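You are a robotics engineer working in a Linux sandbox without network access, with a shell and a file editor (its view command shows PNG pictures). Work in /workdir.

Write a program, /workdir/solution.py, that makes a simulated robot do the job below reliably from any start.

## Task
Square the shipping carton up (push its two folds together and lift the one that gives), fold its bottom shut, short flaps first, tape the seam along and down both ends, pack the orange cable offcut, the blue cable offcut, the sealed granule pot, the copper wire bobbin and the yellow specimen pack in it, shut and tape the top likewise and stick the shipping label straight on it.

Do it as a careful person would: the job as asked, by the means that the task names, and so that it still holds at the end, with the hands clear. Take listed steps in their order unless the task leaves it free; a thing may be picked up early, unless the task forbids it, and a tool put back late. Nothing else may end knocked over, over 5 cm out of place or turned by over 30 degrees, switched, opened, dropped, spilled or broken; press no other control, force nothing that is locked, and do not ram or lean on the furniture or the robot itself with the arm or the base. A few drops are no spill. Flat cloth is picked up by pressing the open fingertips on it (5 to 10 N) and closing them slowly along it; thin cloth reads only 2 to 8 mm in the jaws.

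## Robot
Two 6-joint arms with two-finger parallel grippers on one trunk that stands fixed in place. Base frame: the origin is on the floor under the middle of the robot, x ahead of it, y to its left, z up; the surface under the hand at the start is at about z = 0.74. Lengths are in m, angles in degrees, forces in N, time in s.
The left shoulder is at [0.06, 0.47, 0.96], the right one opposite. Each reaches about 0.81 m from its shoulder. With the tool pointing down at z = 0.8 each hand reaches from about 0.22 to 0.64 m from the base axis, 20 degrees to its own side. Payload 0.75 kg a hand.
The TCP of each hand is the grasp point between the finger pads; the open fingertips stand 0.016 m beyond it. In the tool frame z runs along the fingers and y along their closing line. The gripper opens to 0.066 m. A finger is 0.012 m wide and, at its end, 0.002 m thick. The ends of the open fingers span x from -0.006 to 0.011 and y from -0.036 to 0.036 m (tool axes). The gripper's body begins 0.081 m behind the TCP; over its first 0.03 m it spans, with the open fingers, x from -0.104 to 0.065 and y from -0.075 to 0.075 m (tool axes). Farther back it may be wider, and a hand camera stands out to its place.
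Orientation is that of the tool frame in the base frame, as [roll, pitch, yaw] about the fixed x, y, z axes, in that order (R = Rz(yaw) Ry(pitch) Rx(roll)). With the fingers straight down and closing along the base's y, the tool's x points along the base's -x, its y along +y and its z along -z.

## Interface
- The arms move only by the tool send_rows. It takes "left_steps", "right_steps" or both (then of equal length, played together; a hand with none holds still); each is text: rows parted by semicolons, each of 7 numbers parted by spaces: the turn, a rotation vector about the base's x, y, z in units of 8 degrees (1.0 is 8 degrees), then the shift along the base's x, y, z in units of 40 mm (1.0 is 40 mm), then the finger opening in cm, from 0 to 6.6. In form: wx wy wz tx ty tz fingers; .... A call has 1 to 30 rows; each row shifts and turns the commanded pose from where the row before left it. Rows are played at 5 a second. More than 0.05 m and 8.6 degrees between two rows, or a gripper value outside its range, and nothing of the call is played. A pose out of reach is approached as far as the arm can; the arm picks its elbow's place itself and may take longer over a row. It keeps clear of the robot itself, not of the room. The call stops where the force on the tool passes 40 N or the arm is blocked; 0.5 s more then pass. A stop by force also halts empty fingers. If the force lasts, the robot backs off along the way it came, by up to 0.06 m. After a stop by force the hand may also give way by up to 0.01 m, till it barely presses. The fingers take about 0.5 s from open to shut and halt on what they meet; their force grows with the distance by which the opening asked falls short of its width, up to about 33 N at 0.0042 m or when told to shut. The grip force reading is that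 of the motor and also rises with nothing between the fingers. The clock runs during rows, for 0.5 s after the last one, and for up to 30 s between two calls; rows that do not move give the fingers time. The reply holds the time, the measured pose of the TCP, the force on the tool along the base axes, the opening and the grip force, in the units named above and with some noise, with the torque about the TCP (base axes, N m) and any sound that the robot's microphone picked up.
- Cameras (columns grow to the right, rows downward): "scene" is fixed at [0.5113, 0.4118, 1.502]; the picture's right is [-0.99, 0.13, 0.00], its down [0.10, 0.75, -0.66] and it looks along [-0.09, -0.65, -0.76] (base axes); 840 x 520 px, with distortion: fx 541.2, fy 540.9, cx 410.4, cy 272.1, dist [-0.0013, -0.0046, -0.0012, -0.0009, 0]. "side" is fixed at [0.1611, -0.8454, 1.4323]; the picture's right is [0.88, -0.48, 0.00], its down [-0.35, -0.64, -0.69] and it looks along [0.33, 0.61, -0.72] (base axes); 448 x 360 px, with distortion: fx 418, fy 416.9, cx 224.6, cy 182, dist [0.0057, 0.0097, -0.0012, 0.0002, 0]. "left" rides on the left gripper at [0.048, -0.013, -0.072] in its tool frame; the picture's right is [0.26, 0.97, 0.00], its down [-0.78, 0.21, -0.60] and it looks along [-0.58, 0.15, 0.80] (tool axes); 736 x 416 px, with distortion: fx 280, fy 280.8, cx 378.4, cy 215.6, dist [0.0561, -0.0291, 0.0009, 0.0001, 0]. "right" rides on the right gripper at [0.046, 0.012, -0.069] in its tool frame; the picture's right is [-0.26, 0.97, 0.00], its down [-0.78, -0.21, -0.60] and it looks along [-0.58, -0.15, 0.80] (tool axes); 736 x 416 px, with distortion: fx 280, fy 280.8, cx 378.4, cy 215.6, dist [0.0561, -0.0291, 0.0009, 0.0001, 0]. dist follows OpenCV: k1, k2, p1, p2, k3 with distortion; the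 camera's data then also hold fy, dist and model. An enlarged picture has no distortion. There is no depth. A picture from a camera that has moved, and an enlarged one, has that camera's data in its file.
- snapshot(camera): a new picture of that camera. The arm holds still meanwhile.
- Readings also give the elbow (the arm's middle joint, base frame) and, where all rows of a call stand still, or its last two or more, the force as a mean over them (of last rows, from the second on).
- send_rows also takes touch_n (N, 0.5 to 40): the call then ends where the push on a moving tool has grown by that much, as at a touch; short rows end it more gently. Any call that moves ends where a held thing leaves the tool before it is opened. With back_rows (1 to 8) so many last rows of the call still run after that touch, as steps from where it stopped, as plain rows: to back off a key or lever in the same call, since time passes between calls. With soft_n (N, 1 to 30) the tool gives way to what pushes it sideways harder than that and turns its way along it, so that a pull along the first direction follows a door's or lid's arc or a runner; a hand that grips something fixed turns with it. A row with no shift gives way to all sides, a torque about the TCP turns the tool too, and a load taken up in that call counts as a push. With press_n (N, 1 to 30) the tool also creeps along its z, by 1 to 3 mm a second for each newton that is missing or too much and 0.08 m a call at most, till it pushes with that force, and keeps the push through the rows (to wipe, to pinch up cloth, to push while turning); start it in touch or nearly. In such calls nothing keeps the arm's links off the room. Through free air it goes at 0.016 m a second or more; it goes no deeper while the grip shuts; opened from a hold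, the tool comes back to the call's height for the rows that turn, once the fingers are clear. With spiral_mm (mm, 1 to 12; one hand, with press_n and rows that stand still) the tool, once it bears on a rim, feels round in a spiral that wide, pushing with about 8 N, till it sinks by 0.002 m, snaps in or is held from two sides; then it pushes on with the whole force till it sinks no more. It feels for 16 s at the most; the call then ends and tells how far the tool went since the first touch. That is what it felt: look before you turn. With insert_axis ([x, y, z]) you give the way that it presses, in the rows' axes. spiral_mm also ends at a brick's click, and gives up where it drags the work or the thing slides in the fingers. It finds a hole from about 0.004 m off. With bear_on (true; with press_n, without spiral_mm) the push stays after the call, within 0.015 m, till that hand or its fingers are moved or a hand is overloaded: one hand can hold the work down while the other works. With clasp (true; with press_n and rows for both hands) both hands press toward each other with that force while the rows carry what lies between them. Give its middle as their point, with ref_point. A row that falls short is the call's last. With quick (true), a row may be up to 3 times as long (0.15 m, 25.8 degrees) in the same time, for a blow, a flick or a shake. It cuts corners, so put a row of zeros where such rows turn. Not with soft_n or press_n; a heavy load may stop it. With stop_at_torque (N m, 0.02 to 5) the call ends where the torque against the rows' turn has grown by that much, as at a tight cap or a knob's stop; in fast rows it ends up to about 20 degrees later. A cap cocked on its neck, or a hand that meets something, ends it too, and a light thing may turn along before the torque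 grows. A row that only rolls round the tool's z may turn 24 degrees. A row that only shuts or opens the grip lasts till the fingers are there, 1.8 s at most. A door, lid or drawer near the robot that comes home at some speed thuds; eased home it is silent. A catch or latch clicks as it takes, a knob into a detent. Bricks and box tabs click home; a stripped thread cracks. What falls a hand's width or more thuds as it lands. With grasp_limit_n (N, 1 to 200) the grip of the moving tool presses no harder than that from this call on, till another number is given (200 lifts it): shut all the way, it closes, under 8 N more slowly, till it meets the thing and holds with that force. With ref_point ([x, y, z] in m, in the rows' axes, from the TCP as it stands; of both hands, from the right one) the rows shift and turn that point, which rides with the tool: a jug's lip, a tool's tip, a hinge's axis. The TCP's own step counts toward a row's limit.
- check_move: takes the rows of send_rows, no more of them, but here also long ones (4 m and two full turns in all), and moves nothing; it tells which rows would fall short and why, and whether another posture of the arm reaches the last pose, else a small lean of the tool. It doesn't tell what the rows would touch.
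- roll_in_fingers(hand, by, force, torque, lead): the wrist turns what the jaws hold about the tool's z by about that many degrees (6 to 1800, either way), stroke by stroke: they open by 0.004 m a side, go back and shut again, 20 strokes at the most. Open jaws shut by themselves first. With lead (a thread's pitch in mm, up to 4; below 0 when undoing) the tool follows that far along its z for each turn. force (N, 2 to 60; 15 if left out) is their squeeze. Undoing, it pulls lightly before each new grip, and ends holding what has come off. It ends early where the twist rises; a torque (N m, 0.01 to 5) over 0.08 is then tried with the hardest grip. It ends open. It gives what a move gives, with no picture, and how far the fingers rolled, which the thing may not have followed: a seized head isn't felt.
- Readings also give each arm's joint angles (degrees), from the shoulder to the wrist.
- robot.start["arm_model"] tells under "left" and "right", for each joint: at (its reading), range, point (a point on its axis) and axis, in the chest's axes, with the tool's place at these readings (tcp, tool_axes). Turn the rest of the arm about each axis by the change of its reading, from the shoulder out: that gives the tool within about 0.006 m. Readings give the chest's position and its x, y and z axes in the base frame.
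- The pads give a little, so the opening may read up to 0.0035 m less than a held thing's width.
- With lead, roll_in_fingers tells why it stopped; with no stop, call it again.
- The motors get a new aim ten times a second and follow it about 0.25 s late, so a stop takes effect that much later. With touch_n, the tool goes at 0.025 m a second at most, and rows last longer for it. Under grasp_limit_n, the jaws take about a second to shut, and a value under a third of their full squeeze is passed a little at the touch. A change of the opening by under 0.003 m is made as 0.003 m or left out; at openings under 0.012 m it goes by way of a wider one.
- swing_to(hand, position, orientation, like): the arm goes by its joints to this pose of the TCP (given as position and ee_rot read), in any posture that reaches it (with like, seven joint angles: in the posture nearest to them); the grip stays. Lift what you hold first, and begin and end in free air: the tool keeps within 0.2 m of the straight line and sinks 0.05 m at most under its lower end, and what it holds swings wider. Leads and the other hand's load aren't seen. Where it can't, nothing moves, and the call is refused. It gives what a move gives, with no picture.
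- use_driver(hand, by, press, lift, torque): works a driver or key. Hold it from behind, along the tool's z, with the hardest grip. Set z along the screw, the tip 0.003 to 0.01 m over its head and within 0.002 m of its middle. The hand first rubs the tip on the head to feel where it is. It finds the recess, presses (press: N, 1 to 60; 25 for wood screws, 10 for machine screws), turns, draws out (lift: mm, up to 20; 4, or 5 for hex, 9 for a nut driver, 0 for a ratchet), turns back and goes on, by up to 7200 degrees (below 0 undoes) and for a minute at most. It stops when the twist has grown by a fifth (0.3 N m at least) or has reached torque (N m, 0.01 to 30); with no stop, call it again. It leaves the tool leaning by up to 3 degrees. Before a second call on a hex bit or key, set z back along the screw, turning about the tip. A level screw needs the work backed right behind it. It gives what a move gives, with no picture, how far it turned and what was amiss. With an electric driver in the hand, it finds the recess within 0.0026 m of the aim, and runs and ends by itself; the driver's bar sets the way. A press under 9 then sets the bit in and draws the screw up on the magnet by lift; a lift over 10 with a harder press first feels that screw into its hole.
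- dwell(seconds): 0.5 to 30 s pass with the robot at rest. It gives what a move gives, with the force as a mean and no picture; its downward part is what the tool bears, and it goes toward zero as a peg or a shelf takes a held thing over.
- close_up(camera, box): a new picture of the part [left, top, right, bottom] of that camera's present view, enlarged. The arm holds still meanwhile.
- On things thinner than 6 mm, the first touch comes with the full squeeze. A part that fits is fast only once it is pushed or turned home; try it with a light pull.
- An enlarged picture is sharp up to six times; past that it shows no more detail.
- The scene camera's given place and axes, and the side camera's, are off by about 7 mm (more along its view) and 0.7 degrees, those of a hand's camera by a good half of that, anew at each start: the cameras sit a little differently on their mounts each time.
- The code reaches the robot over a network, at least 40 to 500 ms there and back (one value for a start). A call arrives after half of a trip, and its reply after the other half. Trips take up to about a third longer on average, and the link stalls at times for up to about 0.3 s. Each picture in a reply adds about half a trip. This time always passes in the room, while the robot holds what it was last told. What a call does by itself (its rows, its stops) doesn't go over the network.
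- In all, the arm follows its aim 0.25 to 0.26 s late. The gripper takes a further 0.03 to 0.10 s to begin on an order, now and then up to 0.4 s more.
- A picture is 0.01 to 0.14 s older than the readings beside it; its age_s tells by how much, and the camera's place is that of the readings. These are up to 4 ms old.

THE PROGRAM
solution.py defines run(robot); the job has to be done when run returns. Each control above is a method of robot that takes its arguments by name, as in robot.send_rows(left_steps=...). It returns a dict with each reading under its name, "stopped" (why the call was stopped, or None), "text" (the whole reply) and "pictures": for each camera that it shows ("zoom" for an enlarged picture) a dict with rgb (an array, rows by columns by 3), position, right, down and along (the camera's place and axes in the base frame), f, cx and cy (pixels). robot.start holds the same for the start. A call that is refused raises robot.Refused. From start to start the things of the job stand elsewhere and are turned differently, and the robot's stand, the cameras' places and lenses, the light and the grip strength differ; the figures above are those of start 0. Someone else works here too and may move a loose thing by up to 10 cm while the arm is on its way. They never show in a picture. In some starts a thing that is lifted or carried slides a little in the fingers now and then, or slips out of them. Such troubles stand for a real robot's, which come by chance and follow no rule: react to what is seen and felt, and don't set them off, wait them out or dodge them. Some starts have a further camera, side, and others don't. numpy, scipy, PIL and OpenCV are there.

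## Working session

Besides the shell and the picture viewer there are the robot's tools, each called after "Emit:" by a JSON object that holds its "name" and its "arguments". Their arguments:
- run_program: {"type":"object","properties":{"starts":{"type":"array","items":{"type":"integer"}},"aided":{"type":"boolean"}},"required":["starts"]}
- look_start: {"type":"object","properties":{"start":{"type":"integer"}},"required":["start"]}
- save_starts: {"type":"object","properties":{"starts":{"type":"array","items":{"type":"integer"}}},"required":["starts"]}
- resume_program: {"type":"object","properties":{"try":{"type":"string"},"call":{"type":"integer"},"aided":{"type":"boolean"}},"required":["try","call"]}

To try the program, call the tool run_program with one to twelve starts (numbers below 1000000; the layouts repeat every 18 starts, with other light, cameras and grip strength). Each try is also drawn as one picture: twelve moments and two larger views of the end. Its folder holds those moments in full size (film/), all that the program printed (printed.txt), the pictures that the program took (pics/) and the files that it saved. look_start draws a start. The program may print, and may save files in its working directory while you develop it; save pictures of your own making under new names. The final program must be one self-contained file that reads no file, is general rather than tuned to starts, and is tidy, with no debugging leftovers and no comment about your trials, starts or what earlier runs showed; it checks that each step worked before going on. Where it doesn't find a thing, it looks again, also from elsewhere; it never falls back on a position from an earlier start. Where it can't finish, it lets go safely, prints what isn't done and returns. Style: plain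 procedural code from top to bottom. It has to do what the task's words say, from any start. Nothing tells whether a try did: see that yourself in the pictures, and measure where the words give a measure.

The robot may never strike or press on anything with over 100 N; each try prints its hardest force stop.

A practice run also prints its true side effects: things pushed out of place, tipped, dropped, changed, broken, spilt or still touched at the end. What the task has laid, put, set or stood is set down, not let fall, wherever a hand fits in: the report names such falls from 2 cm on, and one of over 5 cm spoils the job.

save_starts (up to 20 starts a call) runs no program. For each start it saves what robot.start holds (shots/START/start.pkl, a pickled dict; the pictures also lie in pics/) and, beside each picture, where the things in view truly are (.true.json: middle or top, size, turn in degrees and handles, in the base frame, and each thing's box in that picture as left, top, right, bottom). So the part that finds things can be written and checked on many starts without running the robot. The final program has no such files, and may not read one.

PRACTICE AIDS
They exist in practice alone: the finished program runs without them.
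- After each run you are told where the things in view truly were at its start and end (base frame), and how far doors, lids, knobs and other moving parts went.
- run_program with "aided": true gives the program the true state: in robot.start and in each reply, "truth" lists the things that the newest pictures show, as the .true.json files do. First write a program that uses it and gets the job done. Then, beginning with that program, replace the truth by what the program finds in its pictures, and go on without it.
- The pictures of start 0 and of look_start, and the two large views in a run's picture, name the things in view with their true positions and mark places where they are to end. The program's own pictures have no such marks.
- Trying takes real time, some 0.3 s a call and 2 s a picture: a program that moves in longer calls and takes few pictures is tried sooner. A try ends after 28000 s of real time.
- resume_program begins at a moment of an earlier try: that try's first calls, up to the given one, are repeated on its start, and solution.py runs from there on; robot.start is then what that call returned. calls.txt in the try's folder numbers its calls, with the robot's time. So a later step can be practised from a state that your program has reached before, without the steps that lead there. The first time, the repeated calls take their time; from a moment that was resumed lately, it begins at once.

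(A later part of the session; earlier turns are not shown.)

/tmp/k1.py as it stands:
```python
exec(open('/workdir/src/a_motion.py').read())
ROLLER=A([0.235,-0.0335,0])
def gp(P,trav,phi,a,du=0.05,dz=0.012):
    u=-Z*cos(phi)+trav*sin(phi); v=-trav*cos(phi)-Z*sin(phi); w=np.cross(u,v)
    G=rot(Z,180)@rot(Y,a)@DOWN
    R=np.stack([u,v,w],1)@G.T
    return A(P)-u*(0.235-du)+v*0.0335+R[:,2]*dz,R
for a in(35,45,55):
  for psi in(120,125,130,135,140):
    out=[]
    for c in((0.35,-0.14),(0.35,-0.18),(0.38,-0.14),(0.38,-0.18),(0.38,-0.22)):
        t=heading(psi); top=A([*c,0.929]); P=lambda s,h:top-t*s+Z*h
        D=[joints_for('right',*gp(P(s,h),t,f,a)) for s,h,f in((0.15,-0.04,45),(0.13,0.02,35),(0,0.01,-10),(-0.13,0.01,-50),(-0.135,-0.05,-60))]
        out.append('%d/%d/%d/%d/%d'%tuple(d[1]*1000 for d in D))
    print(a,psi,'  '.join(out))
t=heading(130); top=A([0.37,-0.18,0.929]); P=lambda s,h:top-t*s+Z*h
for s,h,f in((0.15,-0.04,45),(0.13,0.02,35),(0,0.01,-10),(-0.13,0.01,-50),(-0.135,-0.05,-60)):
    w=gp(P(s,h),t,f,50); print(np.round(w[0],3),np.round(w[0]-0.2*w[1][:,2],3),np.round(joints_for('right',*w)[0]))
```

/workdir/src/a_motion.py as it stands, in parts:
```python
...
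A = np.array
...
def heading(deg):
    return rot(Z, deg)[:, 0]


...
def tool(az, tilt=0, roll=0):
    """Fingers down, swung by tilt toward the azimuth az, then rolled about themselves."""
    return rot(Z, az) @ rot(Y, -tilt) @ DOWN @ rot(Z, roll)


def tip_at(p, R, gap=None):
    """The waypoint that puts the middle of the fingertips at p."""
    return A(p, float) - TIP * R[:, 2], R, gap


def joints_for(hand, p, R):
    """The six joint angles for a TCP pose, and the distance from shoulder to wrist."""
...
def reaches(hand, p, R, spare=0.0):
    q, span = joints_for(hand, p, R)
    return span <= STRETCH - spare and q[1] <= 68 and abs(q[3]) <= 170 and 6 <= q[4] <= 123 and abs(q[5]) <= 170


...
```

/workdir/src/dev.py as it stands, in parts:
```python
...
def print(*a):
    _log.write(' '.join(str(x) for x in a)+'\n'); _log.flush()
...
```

View /tmp/a.png

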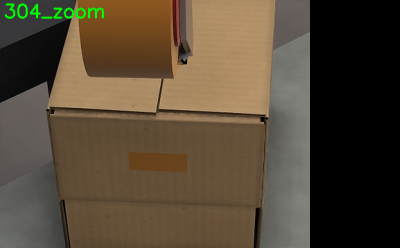

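```bash
cd /workdir
cat > /tmp/k3.py <<'E'
exec(open('/tmp/k1.py').read().split('for a in')[0])
def clasp(mid,az,half,spin,tilt):
    e=heading(az)
    return dict(left=tip_at(mid-e*half,tool(az,tilt,-spin)),right=tip_at(mid+e*half,tool(az+180,tilt,spin)))
def pr(tag,d):
    print(tag,' | '.join('%s %.3f %s%s'%(h[0],joints_for(h,*w[:2])[1],np.round(joints_for(h,*w[:2])[0]).astype(int),'' if reaches(h,*w[:2]) else ' NO') for h,w in d.items()))
for sp in(-90,-70,0,90,180): pr('lying sp%d'%sp,clasp(A([0.38,-0.2,0.86]),-90,0.125,sp,90))
for sp in(-90,0,90,180): pr('up sp%d'%sp,clasp(A([0.38,-0.2,0.94]),-90,0.125,sp,90))
for t in(50,60): pr('setdown 180 t%d'%t,clasp(A([0.38,-0.25,0.80]),-90,0.125,180,t))
for t in(35,45):
  for z in(0.80,0.885):
    pr('pack t%d'%t,clasp(A([0.38,-0.25,z]),-90,0.125,0,t)); pr('work t%d'%t,clasp(A([0.385,-0.17,z]),-48,0.15,0,t))
for c in((0.385,-0.17),(0.385,-0.15),(0.33,-0.15),(0.33,-0.17)):
  for psi in(128,133):
   for tz in(0.929,0.847):
    t=heading(psi); top=A([*c,tz]); P=lambda s,h:top-t*s+Z*h
    W=[gp(P(s,h),t,f,52) for s,h,f in((0.16,-0.045,62),(0.15,0.03,62),(0.11,0.03,0),(-0.15,0.02,-68),(-0.145,-0.045,-68))]
    print(c,psi,tz,[int(joints_for('right',*w)[1]*1000) for w in W],[int(joints_for('right',*w)[0][1]) for w in W],np.round(W[-1][0],3),'L',int(1000*joints_for('left',*tip_at(P(-0.095,-0.06),tool(psi-180,18))[:2])[1]))
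E
python3 /tmp/k3.py
```

```text
lying sp-90 l 0.470 [ -46   52   89 -129   64 -119] | r 0.343 [-12  41 122  78  94 106]
lying sp-70 l 0.470 [ -46   52   89 -129   64 -139] | r 0.343 [-12  41 122  78  94 126]
lying sp0 l 0.470 [ -46   52   89 -129   64  151] | r 0.343 [ -12   41  122   78   94 -164]
lying sp90 l 0.470 [ -46   52   89 -129   64   61] | r 0.343 [-12  41 122  78  94 -74]
lying sp180 l 0.470 [ -46   52   89 -129   64  -29] | r 0.343 [-12  41 122  78  94  16]
up sp-90 l 0.460 [ -46   41   93 -125   59 -126] | r 0.328 [-12  26 126  79  96 118]
up sp0 l 0.460 [ -46   41   93 -125   59  144] | r 0.328 [ -12   26  126   79   96 -152]
up sp90 l 0.460 [ -46   41   93 -125   59   54] | r 0.328 [-12  26 126  79  96 -62]
up sp180 l 0.460 [ -46   41   93 -125   59  -36] | r 0.328 [-12  26 126  79  96  28]
setdown 180 t50 l 0.536 [-53  54  67 -62  31 -96] | r 0.328 [-12  26 126  59  61  32]
setdown 180 t60 l 0.521 [-52  54  72 -91  32 -68] | r 0.337 [-16  32 124  63  69  25]
pack t35 l 0.570 [-56  57  51 -27  45  49] | r 0.322 [  -5   19  127   49   50 -133]
work t35 l 0.459 [-72  36  93  37  23 -55] | r 0.518 [  11   46   74   30   81 -131]
pack t35 l 0.579 [-56  52  46 -23  55  43] | r 0.337 [  -5    6  124   41   61 -119]
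work t35 l 0.470 [-72  28  89  25  33 -42] | r 0.527 [  11   38   70   29   91 -126]
pack t45 l 0.546 [-54  54  63 -48  34  70] | r 0.325 [ -10   23  126   56   57 -144]
work t45 l 0.433 [ -74   36  100   84   18 -102] | r 0.533 [   8   51   68   36   90 -134]
pack t45 l 0.552 [-54  47  60 -39  41  58] | r 0.334 [ -10   10  124   49   66 -129]
work t45 l 0.440 [-74  26  98  53  23 -69] | r 0.538 [   8   43   66   36   98 -128]
(0.385, -0.17) 128 0.929 [544, 548, 476, 599, 583] [47, 40, -2, 56, 55] [0.209 0.067 0.981] L 571
(0.385, -0.17) 128 0.847 [542, 535, 423, 585, 577] [55, 46, -2, 57, 61] [0.209 0.067 0.899] L 560
(0.385, -0.17) 133 0.929 [576, 579, 488, 569, 552] [55, 49, 0, 44, 46] [0.189 0.051 0.981] L 575
(0.385, -0.17) 133 0.847 [574, 567, 436, 554, 547] [63, 54, 0, 48, 53] [0.189 0.051 0.899] L 565
(0.385, -0.15) 128 0.929 [539, 543, 482, 618, 602] [46, 39, -1, 65, 65] [0.209 0.087 0.981] L 553
(0.385, -0.15) 128 0.847 [537, 531, 429, 605, 597] [55, 45, -1, 69, 69] [0.209 0.087 0.899] L 542
(0.385, -0.15) 133 0.929 [572, 575, 493, 589, 572] [54, 48, 1, 51, 51] [0.189 0.071 0.981] L 557
(0.385, -0.15) 133 0.847 [570, 563, 442, 574, 567] [62, 53, 1, 54, 58] [0.189 0.071 0.899] L 546
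(0.33, -0.15) 128 0.929 [486, 491, 447, 624, 608] [36, 28, -11, 65, 71] [0.154 0.087 0.981] L 533
(0.33, -0.15) 128 0.847 [484, 477, 390, 611, 603] [46, 35, -10, 72, 74] [0.154 0.087 0.899] L 522
(0.33, -0.15) 133 0.929 [518, 523, 457, 597, 580] [42, 34, -8, 55, 54] [0.134 0.071 0.981] L 538
(0.33, -0.15) 133 0.847 [516, 509, 401, 583, 575] [51, 41, -7, 57, 60] [0.134 0.071 0.899] L 527
(0.33, -0.17) 128 0.929 [491, 496, 441, 605, 589] [37, 29, -12, 64, 57] [0.154 0.067 0.981] L 552
(0.33, -0.17) 128 0.847 [489, 482, 383, 591, 583] [46, 36, -11, 60, 63] [0.154 0.067 0.899] L 541
(0.33, -0.17) 133 0.929 [522, 527, 451, 578, 561] [43, 35, -9, 47, 48] [0.134 0.051 0.981] L 557
(0.33, -0.17) 133 0.847 [521, 513, 395, 563, 555] [51, 42, -9, 51, 55] [0.134 0.051 0.899] L 546
```

```bash
cd /workdir && ls && ls src dev && cat src/a_motion.py
```

```text
__pycache__
b.sh
dev
lib.py
mk.py
pics
runs
shots
solution.py
src
start0
dev:
a_motion_v1.py
core0.py
e1.py
e10.py
e11.py
e12.py
e13.py
e14.py
e15.py
e16.py
e17.py
e18.py
e19.py
e2.py
e20.py
e21.py
e22.py
e23.py
e24.py
e25.py
e26.py
e27.py
e28.py
e29.py
e3.py
e30.py
e31.py
e32.py
e4.py
e5.py
e6.py
e7.py
e8.py
e9.py
fl0.py
gun0.py
gun1.py
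kin.py
layouts.py
w0.py

src:
a_motion.py
dev.py
import re

import cv2
import numpy as np
from scipy.optimize import least_squares
from scipy.spatial.transform import Rotation

A = np.array
X, Y, Z = np.eye(3)
DOWN = np.diag([-1.0, 1.0, -1.0])
TABLE = 0.74
HANDS = ("left", "right")
SHOULDER = {"left": A([0.06, 0.47, 0.96]), "right": A([0.06, -0.47, 0.96])}
UPPER_ARM, UPPER_ARM_OFFSET, FOREARM, WRIST = 0.3058, 11.22, 0.300, 0.1997
STRETCH = 0.598
FRICTION_BAND = A([0.22, 0.82, 0.48, 0.26, 0.28, 0.26])
TIP = 0.016
OPEN = 0.066

S = {}  # the robot, its last reply, the commanded poses and openings, and what is known of the scene


class Failed(Exception):
    """A step could not be done."""


# ---------------------------------------------------------------- geometry

def unit(v):
    return A(v, float) / np.linalg.norm(v)


def rot(axis, deg):
    return Rotation.from_rotvec(unit(axis) * np.radians(deg)).as_matrix()


def turned(degs):
    return Rotation.from_rotvec(np.radians(degs)).as_matrix()


def heading(deg):
    return rot(Z, deg)[:, 0]


def azimuth(v):
    return np.degrees(np.arctan2(v[1], v[0]))


def wrap(deg, period=360):
    return (deg + period / 2) % period - period / 2


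def sin(deg):
    return np.sin(np.radians(deg))


def cos(deg):
    return np.cos(np.radians(deg))


def at_height(p, z):
    return A([p[0], p[1], z])


def turn_between(R1, R2):
    return np.degrees(Rotation.from_matrix(R2 @ R1.T).as_rotvec())


def tool(az, tilt=0, roll=0):
    """Fingers down, swung by tilt toward the azimuth az, then rolled about themselves."""
    return rot(Z, az) @ rot(Y, -tilt) @ DOWN @ rot(Z, roll)


def tip_at(p, R, gap=None):
    """The waypoint that puts the middle of the fingertips at p."""
    return A(p, float) - TIP * R[:, 2], R, gap


def joints_for(hand, p, R):
    """The six joint angles for a TCP pose, and the distance from shoulder to wrist."""
    d = A(p) - WRIST * R[:, 2] - SHOULDER[hand]
    span = np.linalg.norm(d)
    s = min(span, UPPER_ARM + FOREARM - 1e-6)
    rise = np.degrees(np.arctan2(d[2], np.hypot(d[0], d[1])))
    up = rise + np.degrees(np.arccos(np.clip((UPPER_ARM ** 2 + s * s - FOREARM ** 2) / (2 * UPPER_ARM * s), -1, 1)))
    pitch = -np.degrees(np.arctan2(s * sin(rise) - UPPER_ARM * sin(up), s * cos(rise) - UPPER_ARM * cos(up)))
    q1, q2 = azimuth(d), 90 - up - UPPER_ARM_OFFSET
    wrist = (rot(Z, q1) @ rot(Y, pitch)).T @ R @ tool(0, 90).T
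    return A([q1, q2, pitch - q2 + 90, *Rotation.from_matrix(wrist).as_euler("XYX", degrees=True)]), span


def pose_for(hand, q):
    """The TCP pose at six joint angles."""
    fore = rot(Z, q[0]) @ rot(Y, q[1] + q[2] - 90)
    R = fore @ Rotation.from_euler("XYX", q[3:], degrees=True).as_matrix() @ tool(0, 90)
    upper = rot(Z, q[0]) @ rot(Y, q[1] + UPPER_ARM_OFFSET) @ Z
    return SHOULDER[hand] + UPPER_ARM * upper + FOREARM * fore[:, 0] + WRIST * R[:, 2], R


def reaches(hand, p, R, spare=0.0):
    q, span = joints_for(hand, p, R)
    return span <= STRETCH - spare and q[1] <= 68 and abs(q[3]) <= 170 and 6 <= q[4] <= 123 and abs(q[5]) <= 170


# ---------------------------------------------------------------- motion

def pose(hand):
    """The measured TCP pose."""
    reply = S["reply"]
    return A(reply[hand + "_position"]), Rotation.from_euler("xyz", reply[hand + "_ee_rot"], degrees=True).as_matrix()


def fingertips(hand):
    p, R = pose(hand)
    return p + TIP * R[:, 2]


def opening(hand):
    return S["reply"][hand + "_finger_gap"]


def shifted(hand, d, R=None, gap=None):
    """The waypoint that lies d from the pose aimed at."""
    return S["aim"][hand][0] + A(d, float), R, gap


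def lead(hand, before, p, R, slack):
    """The command that brings the tool to (p, R): friction keeps each joint behind its command, so it is led by that much."""
    q = joints_for(hand, p, R)[0]
    band = FRICTION_BAND * [1, np.linalg.norm((p - WRIST * R[:, 2] - SHOULDER[hand])[:2]) / 0.35, 1, 1, 1, 1]
    slack = np.clip(slack + 8 * wrap(q - joints_for(hand, *before)[0]), -band, band)
    (p0, R0), (p1, R1) = pose_for(hand, q), pose_for(hand, q + slack)
    return (p + p1 - p0, R1 @ R0.T @ R), slack


def rebase(hand):
    """In free air the tool is where it reads: go on from there."""
    S["aim"][hand] = pose(hand)
    S["command"][hand] = lead(hand, pose(hand), *pose(hand), S["slack"][hand])[0]


def in_steps(ways, step, turn, hold):
    """Cut waypoints (position, orientation, opening; None keeps one) into steps of one row each."""
    steps = {h: [(*S["aim"][h], S["gap"][h])] for h in ways}
    for i in range(max(map(len, ways.values()))):
        legs = {}
        for h, way in ways.items():
            now, point = steps[h][-1], [*way[min(i, len(way) - 1)], None, None]
            p, R, gap = [now[k] if point[k] is None else point[k] for k in range(3)]
            legs[h] = now, A(p) - now[0], turn_between(now[1], R), gap
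        n = max(1, *(int(np.ceil(max(np.linalg.norm(d) / step, np.linalg.norm(w) / turn) - 1e-6)) for _, d, w, _ in legs.values()))
        for h, (now, d, w, gap) in legs.items():
            steps[h] += [(now[0] + d * k / n, turned(w * k / n) @ now[1], gap) for k in range(1, n + 1)]
    return {h: way[1:] + way[-1:] * hold for h, way in steps.items()}


def rows_for(hand, steps):
    """The rows for these steps, and the aim, command, slack and opening after each."""
    aim, command, slack = S["aim"][hand], S["command"][hand], S["slack"][hand]
    rows, states = [], []
    for p, R, gap in steps:
        wanted, slack = lead(hand, aim, p, R, slack)
        d, w = wanted[0] - command[0], turn_between(command[1], wanted[1])
        d, w = d / max(1, np.linalg.norm(d) / 0.049), w / max(1, np.linalg.norm(w) / 8.5)
        aim, command = (p, R), (command[0] + d, turned(w) @ command[1])
        rows.append(A([*(w / 8), *(d / 0.04), min(6.6, gap * 100)]))
        states.append((aim, command, slack, gap))
    return rows, states


def go(step=0.035, turn=7, hold=0, left=None, right=None, **options):
    """Play waypoints for one hand or both. Gives None, or why the move ended early."""
    steps = in_steps({h: way for h, way in zip(HANDS, (left, right)) if way}, step, turn, hold)
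    for first in range(0, len(next(iter(steps.values()))), 30):
        plan = {h: rows_for(h, steps[h][first:first + 30]) for h in steps}
        text = {h + "_steps": ";".join(" ".join("%.5f" % v for v in row) for row in plan[h][0]) for h in plan}
        reply = S["reply"] = S["robot"].send_rows(**text, **options)
        S["heard"] += " ".join(re.findall(r"heard: (.*)", reply["text"]))
        short = re.search(r"(left|right) hand out of reach[^\n]*", reply["text"])
        why = reply["stopped"] or (short and short.group(0))
        row = why and re.search(r"row (\d+)", why)
        for h, (rows, states) in plan.items():
            last = min(int(row.group(1)), len(rows)) - 1 if row else -1
            aim, command, slack, S["gap"][h] = states[last]
            if why and "row's line" in why:
                way = rows[last][3:6] / max(1e-9, np.linalg.norm(rows[last][3:6]))
                aim, command = [(p + way * ((pose(h)[0] - p) @ way), R) for p, R in (aim, command)]
            elif reply["stopped"] or (short and short.group(1) == h):
                aim, command, slack = pose(h), pose(h), np.zeros(6)
            S["aim"][h], S["command"][h], S["slack"][h] = aim, command, slack
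        if why:
            return why
    return None


def move(hand, *way, **options):
    return go(**{hand: list(way)}, **options)


def grip(hand, gap, hold=3, **options):
    return move(hand, (None, None, gap), hold=hold, **options)


def wait(seconds):
    S["reply"] = S["robot"].dwell(seconds=seconds)


def touch(hand, d, force=5, step=0.004):
    """Move by d until the fingers meet something; true if they did."""
    return move(hand, shifted(hand, d), step=step, touch_n=force) is not None


def settle(within=0.003, **goals):
    """In free air, bring one hand or both exactly to a waypoint."""
    for _ in range(3):
        for h in goals:
            rebase(h)
        off = {h: [goal] for h, goal in goals.items() if np.linalg.norm(goal[0] - pose(h)[0]) > within
               or (len(goal) > 1 and np.linalg.norm(turn_between(pose(h)[1], goal[1])) > 1.5)}
        if not off or go(step=0.01, turn=3, **off):
            return


def arc_to(hand, p, R, gap=None):
    """Waypoints through free air: the wrist joints turn evenly while the TCP goes in a straight line."""
    p0, R0 = S["aim"][hand]
    q0, q1 = joints_for(hand, p0, R0)[0], joints_for(hand, p, R)[0]
    way = []
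    for k in np.linspace(0, 1, int(max(np.abs(q1 - q0).max() / 6, np.linalg.norm(p - p0) / 0.035)) + 2)[1:]:
        by_joints, facing = pose_for(hand, q0 + (q1 - q0) * k)
        straight = p0 + (A(p) - p0) * k
        way.append((straight if joints_for(hand, straight, facing)[1] < STRETCH else by_joints, facing, gap))
    return way


def fly(left=None, right=None, **options):
    """Take one hand or both through free air to a waypoint."""
    goals = {h: point for h, point in zip(HANDS, (left, right)) if point}
    why = go(**{h: arc_to(h, *point) for h, point in goals.items()}, **options)
    if not why:
        for h in goals:
            rebase(h)
    return why


def begin(robot):
    S.update(robot=robot, reply=robot.start, heard="")
    S["aim"], S["command"] = {h: pose(h) for h in HANDS}, {h: pose(h) for h in HANDS}
    S["slack"], S["gap"] = {h: np.zeros(6) for h in HANDS}, {h: opening(h) for h in HANDS}
```

```bash
cd /workdir && cat src/dev.py b.sh mk.py lib.py
```

```text
# ================================================================ DEV ONLY
import glob, pickle, copy, time, traceback
np.set_printoptions(precision=4, suppress=True, linewidth=200)
_log=open('log.txt','w'); _hist={}
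def print(*a):
    _log.write(' '.join(str(x) for x in a)+'\n'); _log.flush()
def _key(): r=S['reply']; return (r['time_s'],tuple(r['left_position']),tuple(r['right_position']))
class _R:
    def __init__(s,r): s._r=r; s.start=r.start; s.Refused=r.Refused
    def __getattr__(s,n):
        f=getattr(s._r,n)
        def g(**k):
            r=f(**k); m=re.search(r'heard: .*',r.get('text',''))
            if m: print('    ~',m.group(0)[7:90])
            return r
        return g
def init(robot):
    begin(_R(robot))
    if robot.start['time_s']>0:
        best=(9,None,None); k=_key()
        for f in sorted(glob.glob('/workdir/runs/*/state2.pkl')):
            for kk,v in pickle.load(open(f,'rb')).items():
                d=abs(kk[0]-k[0])*0.001+np.abs(A(kk[1])-k[1]).max()+np.abs(A(kk[2])-k[2]).max()
                if d<=best[0]: best=(d,f,v)
        S.update(best[2])
        if 'command' not in best[2]: S['command']=dict(S['aim'])
        print('resumed',best[1][14:-11],'%.4f'%best[0],S.get('stage'))
def mark(tag=''):
    S['reply']=S['robot'].dwell(seconds=0.5); S['stage']=tag
    _hist[_key()]=copy.deepcopy({k:v for k,v in S.items() if k not in('robot','reply')}); pickle.dump(_hist,open('state2.pkl','wb')); print('MARK',tag,'t=',S['reply']['time_s'])
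def f3(v,k=1000): return ' '.join('%d'%round(x*k) for x in v)
def show(tag,hs=HANDS,q=False):
    r=S['reply']
    for h in ([hs] if isinstance(hs,str) else hs):
        p,R=pose(h); e=turn_between(S['aim'][h][1],R)
        print(f"[{r['time_s']}] {tag} {h[0]} tip({f3(fingertips(h))}) e({f3(p-S['aim'][h][0])}) eR({f3(e,1)}) F({f3(r[h+'_contact_force'],1)}) gap{r[h+'_finger_gap']*1000:.1f}"+(f" q({f3(np.delete(r[h+'_joint angles'],2),1)})" if q else ''))
_go=go
def go(**kw):
    why=_go(**kw)
    if why and 'changed by as much' not in why: print('  STOP',why.replace('the force on the tool','F')[:150])
    return why
def truth(name):
    for t in S['reply'].get('truth',[]):
        if t['name']==name: return t
def snap(cam='scene'):
    S['reply']={**S['reply'],**S['robot'].snapshot(camera=cam)}; return S['reply']['pictures'][cam]
def carton(tag=''):
    o={}
    for t in S['reply'].get('truth',[]):
        n=t['name'].replace('shipping carton','').strip()
        if 'carton' in t['name'] and 'now' in t:
            k=''.join(w[0] for w in n.split()); v=t['now']
            if k=='bw': v=180-v
            if k[1]=='w': k='W'
            o[k[:2]]='%s=%.0f'%(k[:2],v)
        elif t['name']=='shipping carton': o['A']="C(%s) yaw%d tilt%d"%(f3(t['centre']),t['yaw'],t['tilt'])
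    print('   T',tag,' '.join(o[k] for k in sorted(o,key=lambda k:k[::-1]) if not o[k].endswith(('=0','=-0'))))
def wall():
    for t in S['reply'].get('truth',[]):
        if t['name'].endswith(('left wall','right wall')): return t['now']
        if t['name'].endswith('back wall'): return 180-t['now']
def cframe():
    if truth('shipping carton') is None: snap('scene')
    if truth('shipping carton') is None: snap('side')
    t=truth('shipping carton'); c=A(t['centre']); c[2]=TABLE; a=t['yaw']; return c,a,heading(a),heading(a+90)
def zoomat(cam,P,half):
    if cam in HANDS or 'cam'+cam not in S: S['cam'+cam]={k:A(v) for k,v in snap(cam).items() if k!='rgb'}
    p=S['cam'+cam]; d=A(P)-p['position']; z=d@p['along']; c=A([p['f']*(d@p['right'])/z+p['cx'],p['f']*(d@p['down'])/z+p['cy']]); r=half*p['f']/np.linalg.norm(d)
    S['reply']={**S['reply'],**S['robot'].close_up(camera=cam,box=[int(b) for b in(max(0,c[0]-r*1.6),max(0,c[1]-r),c[0]+r*1.6,c[1]+r)])}
def chk(h,w,tag=''):
    q,D=joints_for(h,w[0],w[1]); print('  ik',tag,h[0],'D=%.3f'%D,f3(q,1),'' if reaches(h,w[0],w[1]) else 'NO')
#!/bin/bash
# build an experiment: b.sh files...
cd /workdir; cat src/a_motion.py src/dev.py "$@" > solution.py; python3 -m py_compile solution.py
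import sys
from lib import *
d=sorted(glob.glob('runs/*'),key=lambda s:int(s.split('/')[1].split('_')[0]))[-1]
a=sys.argv[1:]
if a and a[0].startswith('r'): d=glob.glob('runs/%03d_*'%int(a[0][1:]))[0]; a=a[1:]
cols=int(a[0]) if a else 3; w=int(a[1]) if len(a)>1 else 520
fs=[f for f in sorted(glob.glob(d+'/pics/*.png'),key=lambda s:int(os.path.basename(s).split('_')[0])) if not os.path.basename(f).startswith('000')]
if os.environ.get('K'): fs=[f for f in fs if any(k in os.path.basename(f) for k in os.environ['K'].split(','))]
if len(a)>2: fs=eval('[fs[i] for i in %s]'%a[2]) if ':' not in a[2] else eval('fs[%s]'%a[2])
ims=[]
for f in fs:
    i=cv2.imread(f); cv2.putText(i,os.path.basename(f)[:-4],(5,25),0,0.9,(0,255,0),2); ims.append(i)
mont(ims,cols,'/tmp/a.png',(w,int(w*0.62))) if ims else 0; print(d,len(fs))

import re
if os.path.exists(d+"/log.txt") and not os.environ.get("Q"):
    calls={l.split()[1]:l.split()[0] for l in open(d+'/calls.txt') if len(l.split())>3 and l.split()[3]=='dwell'}
    for l in open(d+"/log.txt"):
        l=l.rstrip()
        if l.startswith('MARK'): l+=' call '+str(calls.get(l.split()[-1]))
        print(l)

import numpy as np, cv2, json, glob, os
def loadpic(path):
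    d=json.load(open(path.replace('.png','.json')))
    d={k:(np.array(v) if isinstance(v,list) else v) for k,v in d.items()}
    d['rgb']=cv2.imread(path)[:,:,::-1].copy()
    return d
def project(p,P):
    P=np.asarray(P,float); d=P-p['position']
    z=d@p['along']; x=d@p['right']/z; y=d@p['down']/z
    if 'dist' in p:
        k1,k2,p1,p2,k3=p['dist']; r2=x*x+y*y; s=1+k1*r2+k2*r2*r2+k3*r2**3
        x,y=x*s+2*p1*x*y+p2*(r2+2*x*x), y*s+p1*(r2+2*y*y)+2*p2*x*y
    return np.stack([p['f']*x+p['cx'],p.get('fy',p['f'])*y+p['cy']],-1)
def ray(p,uv):
    uv=np.asarray(uv,float)
    K=np.array([[p['f'],0,p['cx']],[0,p.get('fy',p['f']),p['cy']],[0,0,1]])
    n=cv2.undistortPointsIter(uv.reshape(-1,1,2),K,np.array(p.get('dist',np.zeros(5)),float),None,None,(3,30,1e-9)).reshape(uv.shape)
    return n[...,:1]*p['right']+n[...,1:]*p['down']+p['along']
def onz(p,uv,z):
    r=ray(p,uv); return p['position']+r*((z-p['position'][2])/r[...,2:])
def planeview(p,o,ex,ey,w,h,res):
    gx,gy=np.meshgrid(np.arange(int(w/res))*res,np.arange(int(h/res))*res)
    P=np.array(o)+gx[...,None]*np.array(ex)+gy[...,None]*np.array(ey)
    uv=project(p,P).astype(np.float32)
    return cv2.remap(p['rgb'],uv[...,0],uv[...,1],cv2.INTER_CUBIC)
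def mont(ims,cols,out,size=None):
    ims=[cv2.imread(i) if isinstance(i,str) else i for i in ims]
    if size is None: size=(max(i.shape[1] for i in ims),max(i.shape[0] for i in ims))
    res=[]
    for i in ims:
        s=min(size[0]/i.shape[1],size[1]/i.shape[0]); i=cv2.resize(i,None,fx=s,fy=s,interpolation=cv2.INTER_AREA if s<1 else cv2.INTER_CUBIC)
        c=np.zeros((size[1],size[0],3),np.uint8); c[:i.shape[0],:i.shape[1]]=i[:size[1],:size[0]]; res.append(c)
    while len(res)%cols: res.append(np.zeros_like(res[0]))
    cv2.imwrite(out,np.vstack([np.hstack(res[r:r+cols]) for r in range(0,len(res),cols)]))
```

```bash
cd /workdir && for f in e11 e12 e15 e18 fl0 w0 e22; do echo "=== $f"; cat dev/$f.py; done
```

```text
=== e11
def knife(p,az,tilt,g,roll=90):
    R=tool(az,tilt,roll); up=R[:,1]*np.sign(R[2,1])
    return (A(p)-0.016*R[:,2]-up*(g/2+0.001),R,g)
def movecable(name,to):
    t=[t for t in S['robot'].start['truth'] if t['name']==name][0]; c=A(t['centre']); y=wrap(t['yaw'],180); R=rot(heading(y),-18)@tool(y)
    fly(left=(c+Z*0.07-R[:,2]*0.05,R,0.045)); move('left',(at_height(c,0.755),),step=0.01); grip('left',0)
    move('left',shifted('left',Z*0.07+Y*0.03)); fly(left=(at_height(to,0.85),tool(0),0)); move('left',(at_height(to,0.758),),step=0.01); grip('left',0.05); move('left',shifted('left',Z*0.12))
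def run(robot):
    init(robot)
    movecable('blue cable offcut',(0.36,0.33)); movecable('orange cable offcut',(0.36,0.27))
    snap(); c,a,e,u=cframe()
    m=c+e*0.085; m2=A([0.37,-0.165,0.74])+e*0.085
    fly(right=tip_at(m+Z*0.1,tool(a+90),0.066)); move('right',tip_at(m+Z*0.025,tool(a+90))); touch('right',-Z*0.04); move('right',shifted('right',-Z*0.006),step=0.005)
    move('right',shifted('right',m2-m),step=0.01,hold=1); move('right',shifted('right',Z*0.1)); carton(); mark('dragged')
    c,a,e,u=cframe()
    pl=c-e*0.132; pr=c+e*0.305
    fly(left=knife(pl+Z*0.1,a,40,0.0,90),right=knife(pr+Z*0.1,a+180,35,0.013))
    go(left=[knife(pl+Z*0.015,a,40,0.0,90)],right=[knife(pr+Z*0.022,a+180,35,0.013)])
    for h in HANDS: touch(h,-Z*0.04)
    show('down',q=True); mark('down')
    go(left=[shifted('left',e*0.014-Z*0.01)],right=[shifted('right',-e*0.02)],step=0.004); show('push'); print(wall())
    for k in range(6):
        why=move('right',shifted('right',-e*0.005+Z*0.002),step=0.002); show('push','right'); carton()
        if why or wall()>6: break
    show('end','left'); snap('left'); snap('right'); snap('side'); mark('gave')
=== e12
def run(robot):
    init(robot); snap('side')
    c,a,e,u=cframe()
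    go(left=[shifted('left',e*0.016-Z*0.01)],right=[shifted('right',-e*0.028)],step=0.004); show('push'); carton()
    p0=pose('right')[0]
    def arc(W,push=0.012):
        k=min(W,90)
        return (p0+0.17*(e*(cos(W)-cos(2))+Z*(sin(W)-sin(2)))-push*(e*cos(k)+Z*sin(k)),)
    W0=2
    for W in(8,20,40,60,80,95,110,122):
        move('right',*[arc(w) for w in np.linspace(W0,W,int((W-W0)/1.5)+1)[1:]]); W0=W; show('arc%d'%W,'right'); carton()
        if W==80: move('left',shifted('left',-e*0.06+Z*0.02),shifted('left',-e*0.15+Z*0.08),step=0.02); carton('left off'); mark('at80')
    snap('side'); snap('scene')
    move('right',*[arc(w,0.008) for w in np.linspace(W0,95,15)[1:]]); show('back','right'); carton()
    move('right',shifted('right',Z*0.04+e*0.02),step=0.004); carton('off'); mark('squared'); S['reply']=robot.dwell(seconds=10); carton('10s'); snap('side')
=== e15
def both(mid,az,half,spin,gap=OPEN,tilt=90):
    e=heading(az)
    return dict(left=[tip_at(mid-e*half,tool(az,tilt,-90-spin),gap)],right=[tip_at(mid+e*half,tool(az+180,tilt,90+spin),gap)])
def run(robot):
    init(robot); snap('side')
    c,a,e,u=cframe(); mid=c+Z*0.12
    b=both(mid+Z*0.03,a,0.17,0); fly(left=b['left'][0],right=b['right'][0])
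    b=both(mid,a,0.15,0); go(**b)
    for h in HANDS: settle(h,*b[h][0][:2])
    show('ready',q=True); mark('ready')
    go(**both(mid,a,0.112,0),step=0.004,hold=2); show('clasp'); carton()
    mid=mid+Z*0.085
    go(**both(mid,a,0.112,0),step=0.008); show('lift'); carton()
    for sp in(45,90):
        go(**both(mid,a,0.112,sp),turn=4); show('spin'); carton()
    snap('side')
    mid=A([0.39,-0.19,mid[2]])
    go(**both(mid,-90,0.112,90),step=0.008,turn=2); show('over'); carton()
    mid[2]=TABLE+0.128
    go(**both(mid,-90,0.112,90),step=0.005,hold=2); show('down'); carton()
    go(**both(mid,-90,0.17,90),step=0.005); carton('free'); mark('standing'); snap('side'); snap('left'); snap('scene')
    for t in S['reply']['truth']:
        if 'carton' in t['name']: print({k:v for k,v in t.items() if k in('name','centre','top','size','yaw','tilt','foot_top_z')})
=== e18
def run(robot):
    init(robot); snap('side')
    c,a=sframe(); u=heading(a+90); g=c+u*0.087+Z*0.105; R=tool(a+180)
    fly(left=(A([0.3,0.2,1.05]),tool(-45,30)),right=(g+Z*0.07,R,0.04)); move('right',(g,),step=0.01); settle('right',g); grip('right',0); carton()
    move('right',shifted('right',Z*0.045),step=0.005,hold=2)
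    c2=A([0.41,-0.17,c[2]])
    way=[(c+(c2-c)*k+heading(a+90+(-180-a)*k)*0.087+Z*0.15,tool(a+180+(-180-a)*k)) for k in np.linspace(0,1,25)[1:]]
    move('right',*way); move('right',shifted('right',-Z*0.045),step=0.005,hold=2); grip('right',0.04); move('right',shifted('right',Z*0.07)); carton('free'); snap('side'); mark('yawed')
    c,a=sframe(); u=heading(a+90); print(c,a)
    def path(a0,a1,r=0.062):
        return {h:flap_path(c+u*0.0865*s+Z*0.051,-u*s,a0,a1,r,tool(a+180+90*s,45),gap=0) for h,s in(('right',1),('left',-1))}
    p=path(-25,-20); move('right',shifted('right',u*0.08)); fly(**{h:p[h][0] for h in HANDS})
    for h in HANDS: settle(h,p[h][0][0])
    a0=-25
    for a1 in(30,60,90,105):
        go(**path(a0,a1)); a0=a1; show(a1); carton()
    S['reply']=robot.dwell(seconds=8); carton('held'); snap('side')
    go(**path(105,20)); carton('back'); go(**{h:[shifted(h,Z*0.04+u*s*0.1)] for h,s in(('right',1),('left',-1))}); carton('off'); snap('side')
    mark('longs')
    fly(right=(A([0.38,-0.66,0.97]),tool(0),0.066)); snap('right'); t=truth('red tape gun'); print(t)
    pickgun(A(t['handles'][0]),t['yaw']); S['gun']=gunrel(); carton(); mark('gun')
=== fl0
def sframe():
    """standing carton: centre of the walls, yaw of e"""
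    for cam in(None,'side','scene','right','left'):
        if cam: snap(cam)
        t=truth('shipping carton'); l=truth('shipping carton left wall'); r=truth('shipping carton right wall'); b=truth('shipping carton back wall')
        if l and r: return (A(l['centre'])+r['centre'])/2,azimuth(A(r['centre'])-l['centre'])
        if t and b: return (A(t['centre'])+b['centre'])/2,t['yaw']
def flap_path(hinge,inward,a0,a1,r,R,off=0.004,gap=None):
    return [tip_at(hinge+r*(Z*cos(t)+inward*sin(t))+off*(Z*sin(t)-inward*cos(t)),R,gap) for t in np.linspace(a0,a1,int(abs(a1-a0)/5)+2)]
=== w0
def box():
    c,a=sframe(); a=wrap(a+50,180)-50; return at_height(c,0),a
def two_flaps(c,out,reach,z,tools,a0,a1,r):
    return {h:[tip_at(c+Z*z+out*s*reach+r*(Z*cos(t)-out*s*sin(t))+0.004*(Z*sin(t)+out*s*cos(t)),tools(h,t),0) for t in np.linspace(a0,a1,int(abs(a1-a0)/5)+2)] for h,s in(('right',1),('left',-1))}
def fold_pair(c,out,reach,z,tools,angles,hold,r=0.062):
    p=two_flaps(c,out,reach,z,tools,angles[0],angles[0]+5,r)
    for h in HANDS: chk(h,p[h][0]); chk(h,two_flaps(c,out,reach,z,tools,85,angles[-1],r)[h][-1])
    fly(**{h:(p[h][0][0]+Z*0.05,*p[h][0][1:]) for h in HANDS}); go(**{h:p[h][:1] for h in HANDS},step=0.02)
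    for h in HANDS: settle(h,p[h][0][0])
    for a0,a1 in zip(angles,angles[1:]):
        why=go(**two_flaps(c,out,reach,z,tools,a0,a1,r)); show(a1); carton()
        if why: break
    S['reply']=S['robot'].dwell(seconds=hold); carton('held')
    go(**two_flaps(c,out,reach,z,tools,a1,60 if a1>120 else 25,r)); go(**{h:[shifted(h,Z*0.07+out*s*0.04)] for h,s in(('right',1),('left',-1))}); carton('off')
=== e22
def run(robot):
    init(robot); snap('side')
    c,a=box(); print(c,a)
    fold_pair(c,heading(a),0.12,0.923,lambda h,t:tool(a,np.interp(t,(100,145),(36,18))) if h=='left' else tool(a+180,np.interp(t,(90,140),(18,12))),(40,135,155),8); mark('shorts')
    c,a=box(); print(c,a)
    go(left=[shifted('left',Z*0.04+Y*0.06)],right=[shifted('right',Z*0.04-Y*0.06)])
    fold_pair(c,heading(a-90),0.0865,0.927,lambda h,t:tool(-85,48) if h=='left' else tool(80,40),(-25,30,60,105),5,0.066); mark('longs')
    fly(right=(A([0.38,-0.66,0.97]),tool(0),0.066)); snap('right'); t=truth('red tape gun')
    pickgun(A(t['handles'][0]),t['yaw']); S['gun']=gunrel()
    c,a=box(); top=at_height(c,0.929); e=heading(a)
    RL=tool(a,48); w=tip_at(top-e*0.06+Z*0.08,RL,OPEN); chk('left',w); fly(left=w); settle('left',w[0]); snap('left')
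    move('left',tip_at(top-e*0.06-Z*0.028,RL),step=0.005,hold=1); show('hold','left'); carton(); snap('side'); snap('left'); mark('holding')
```

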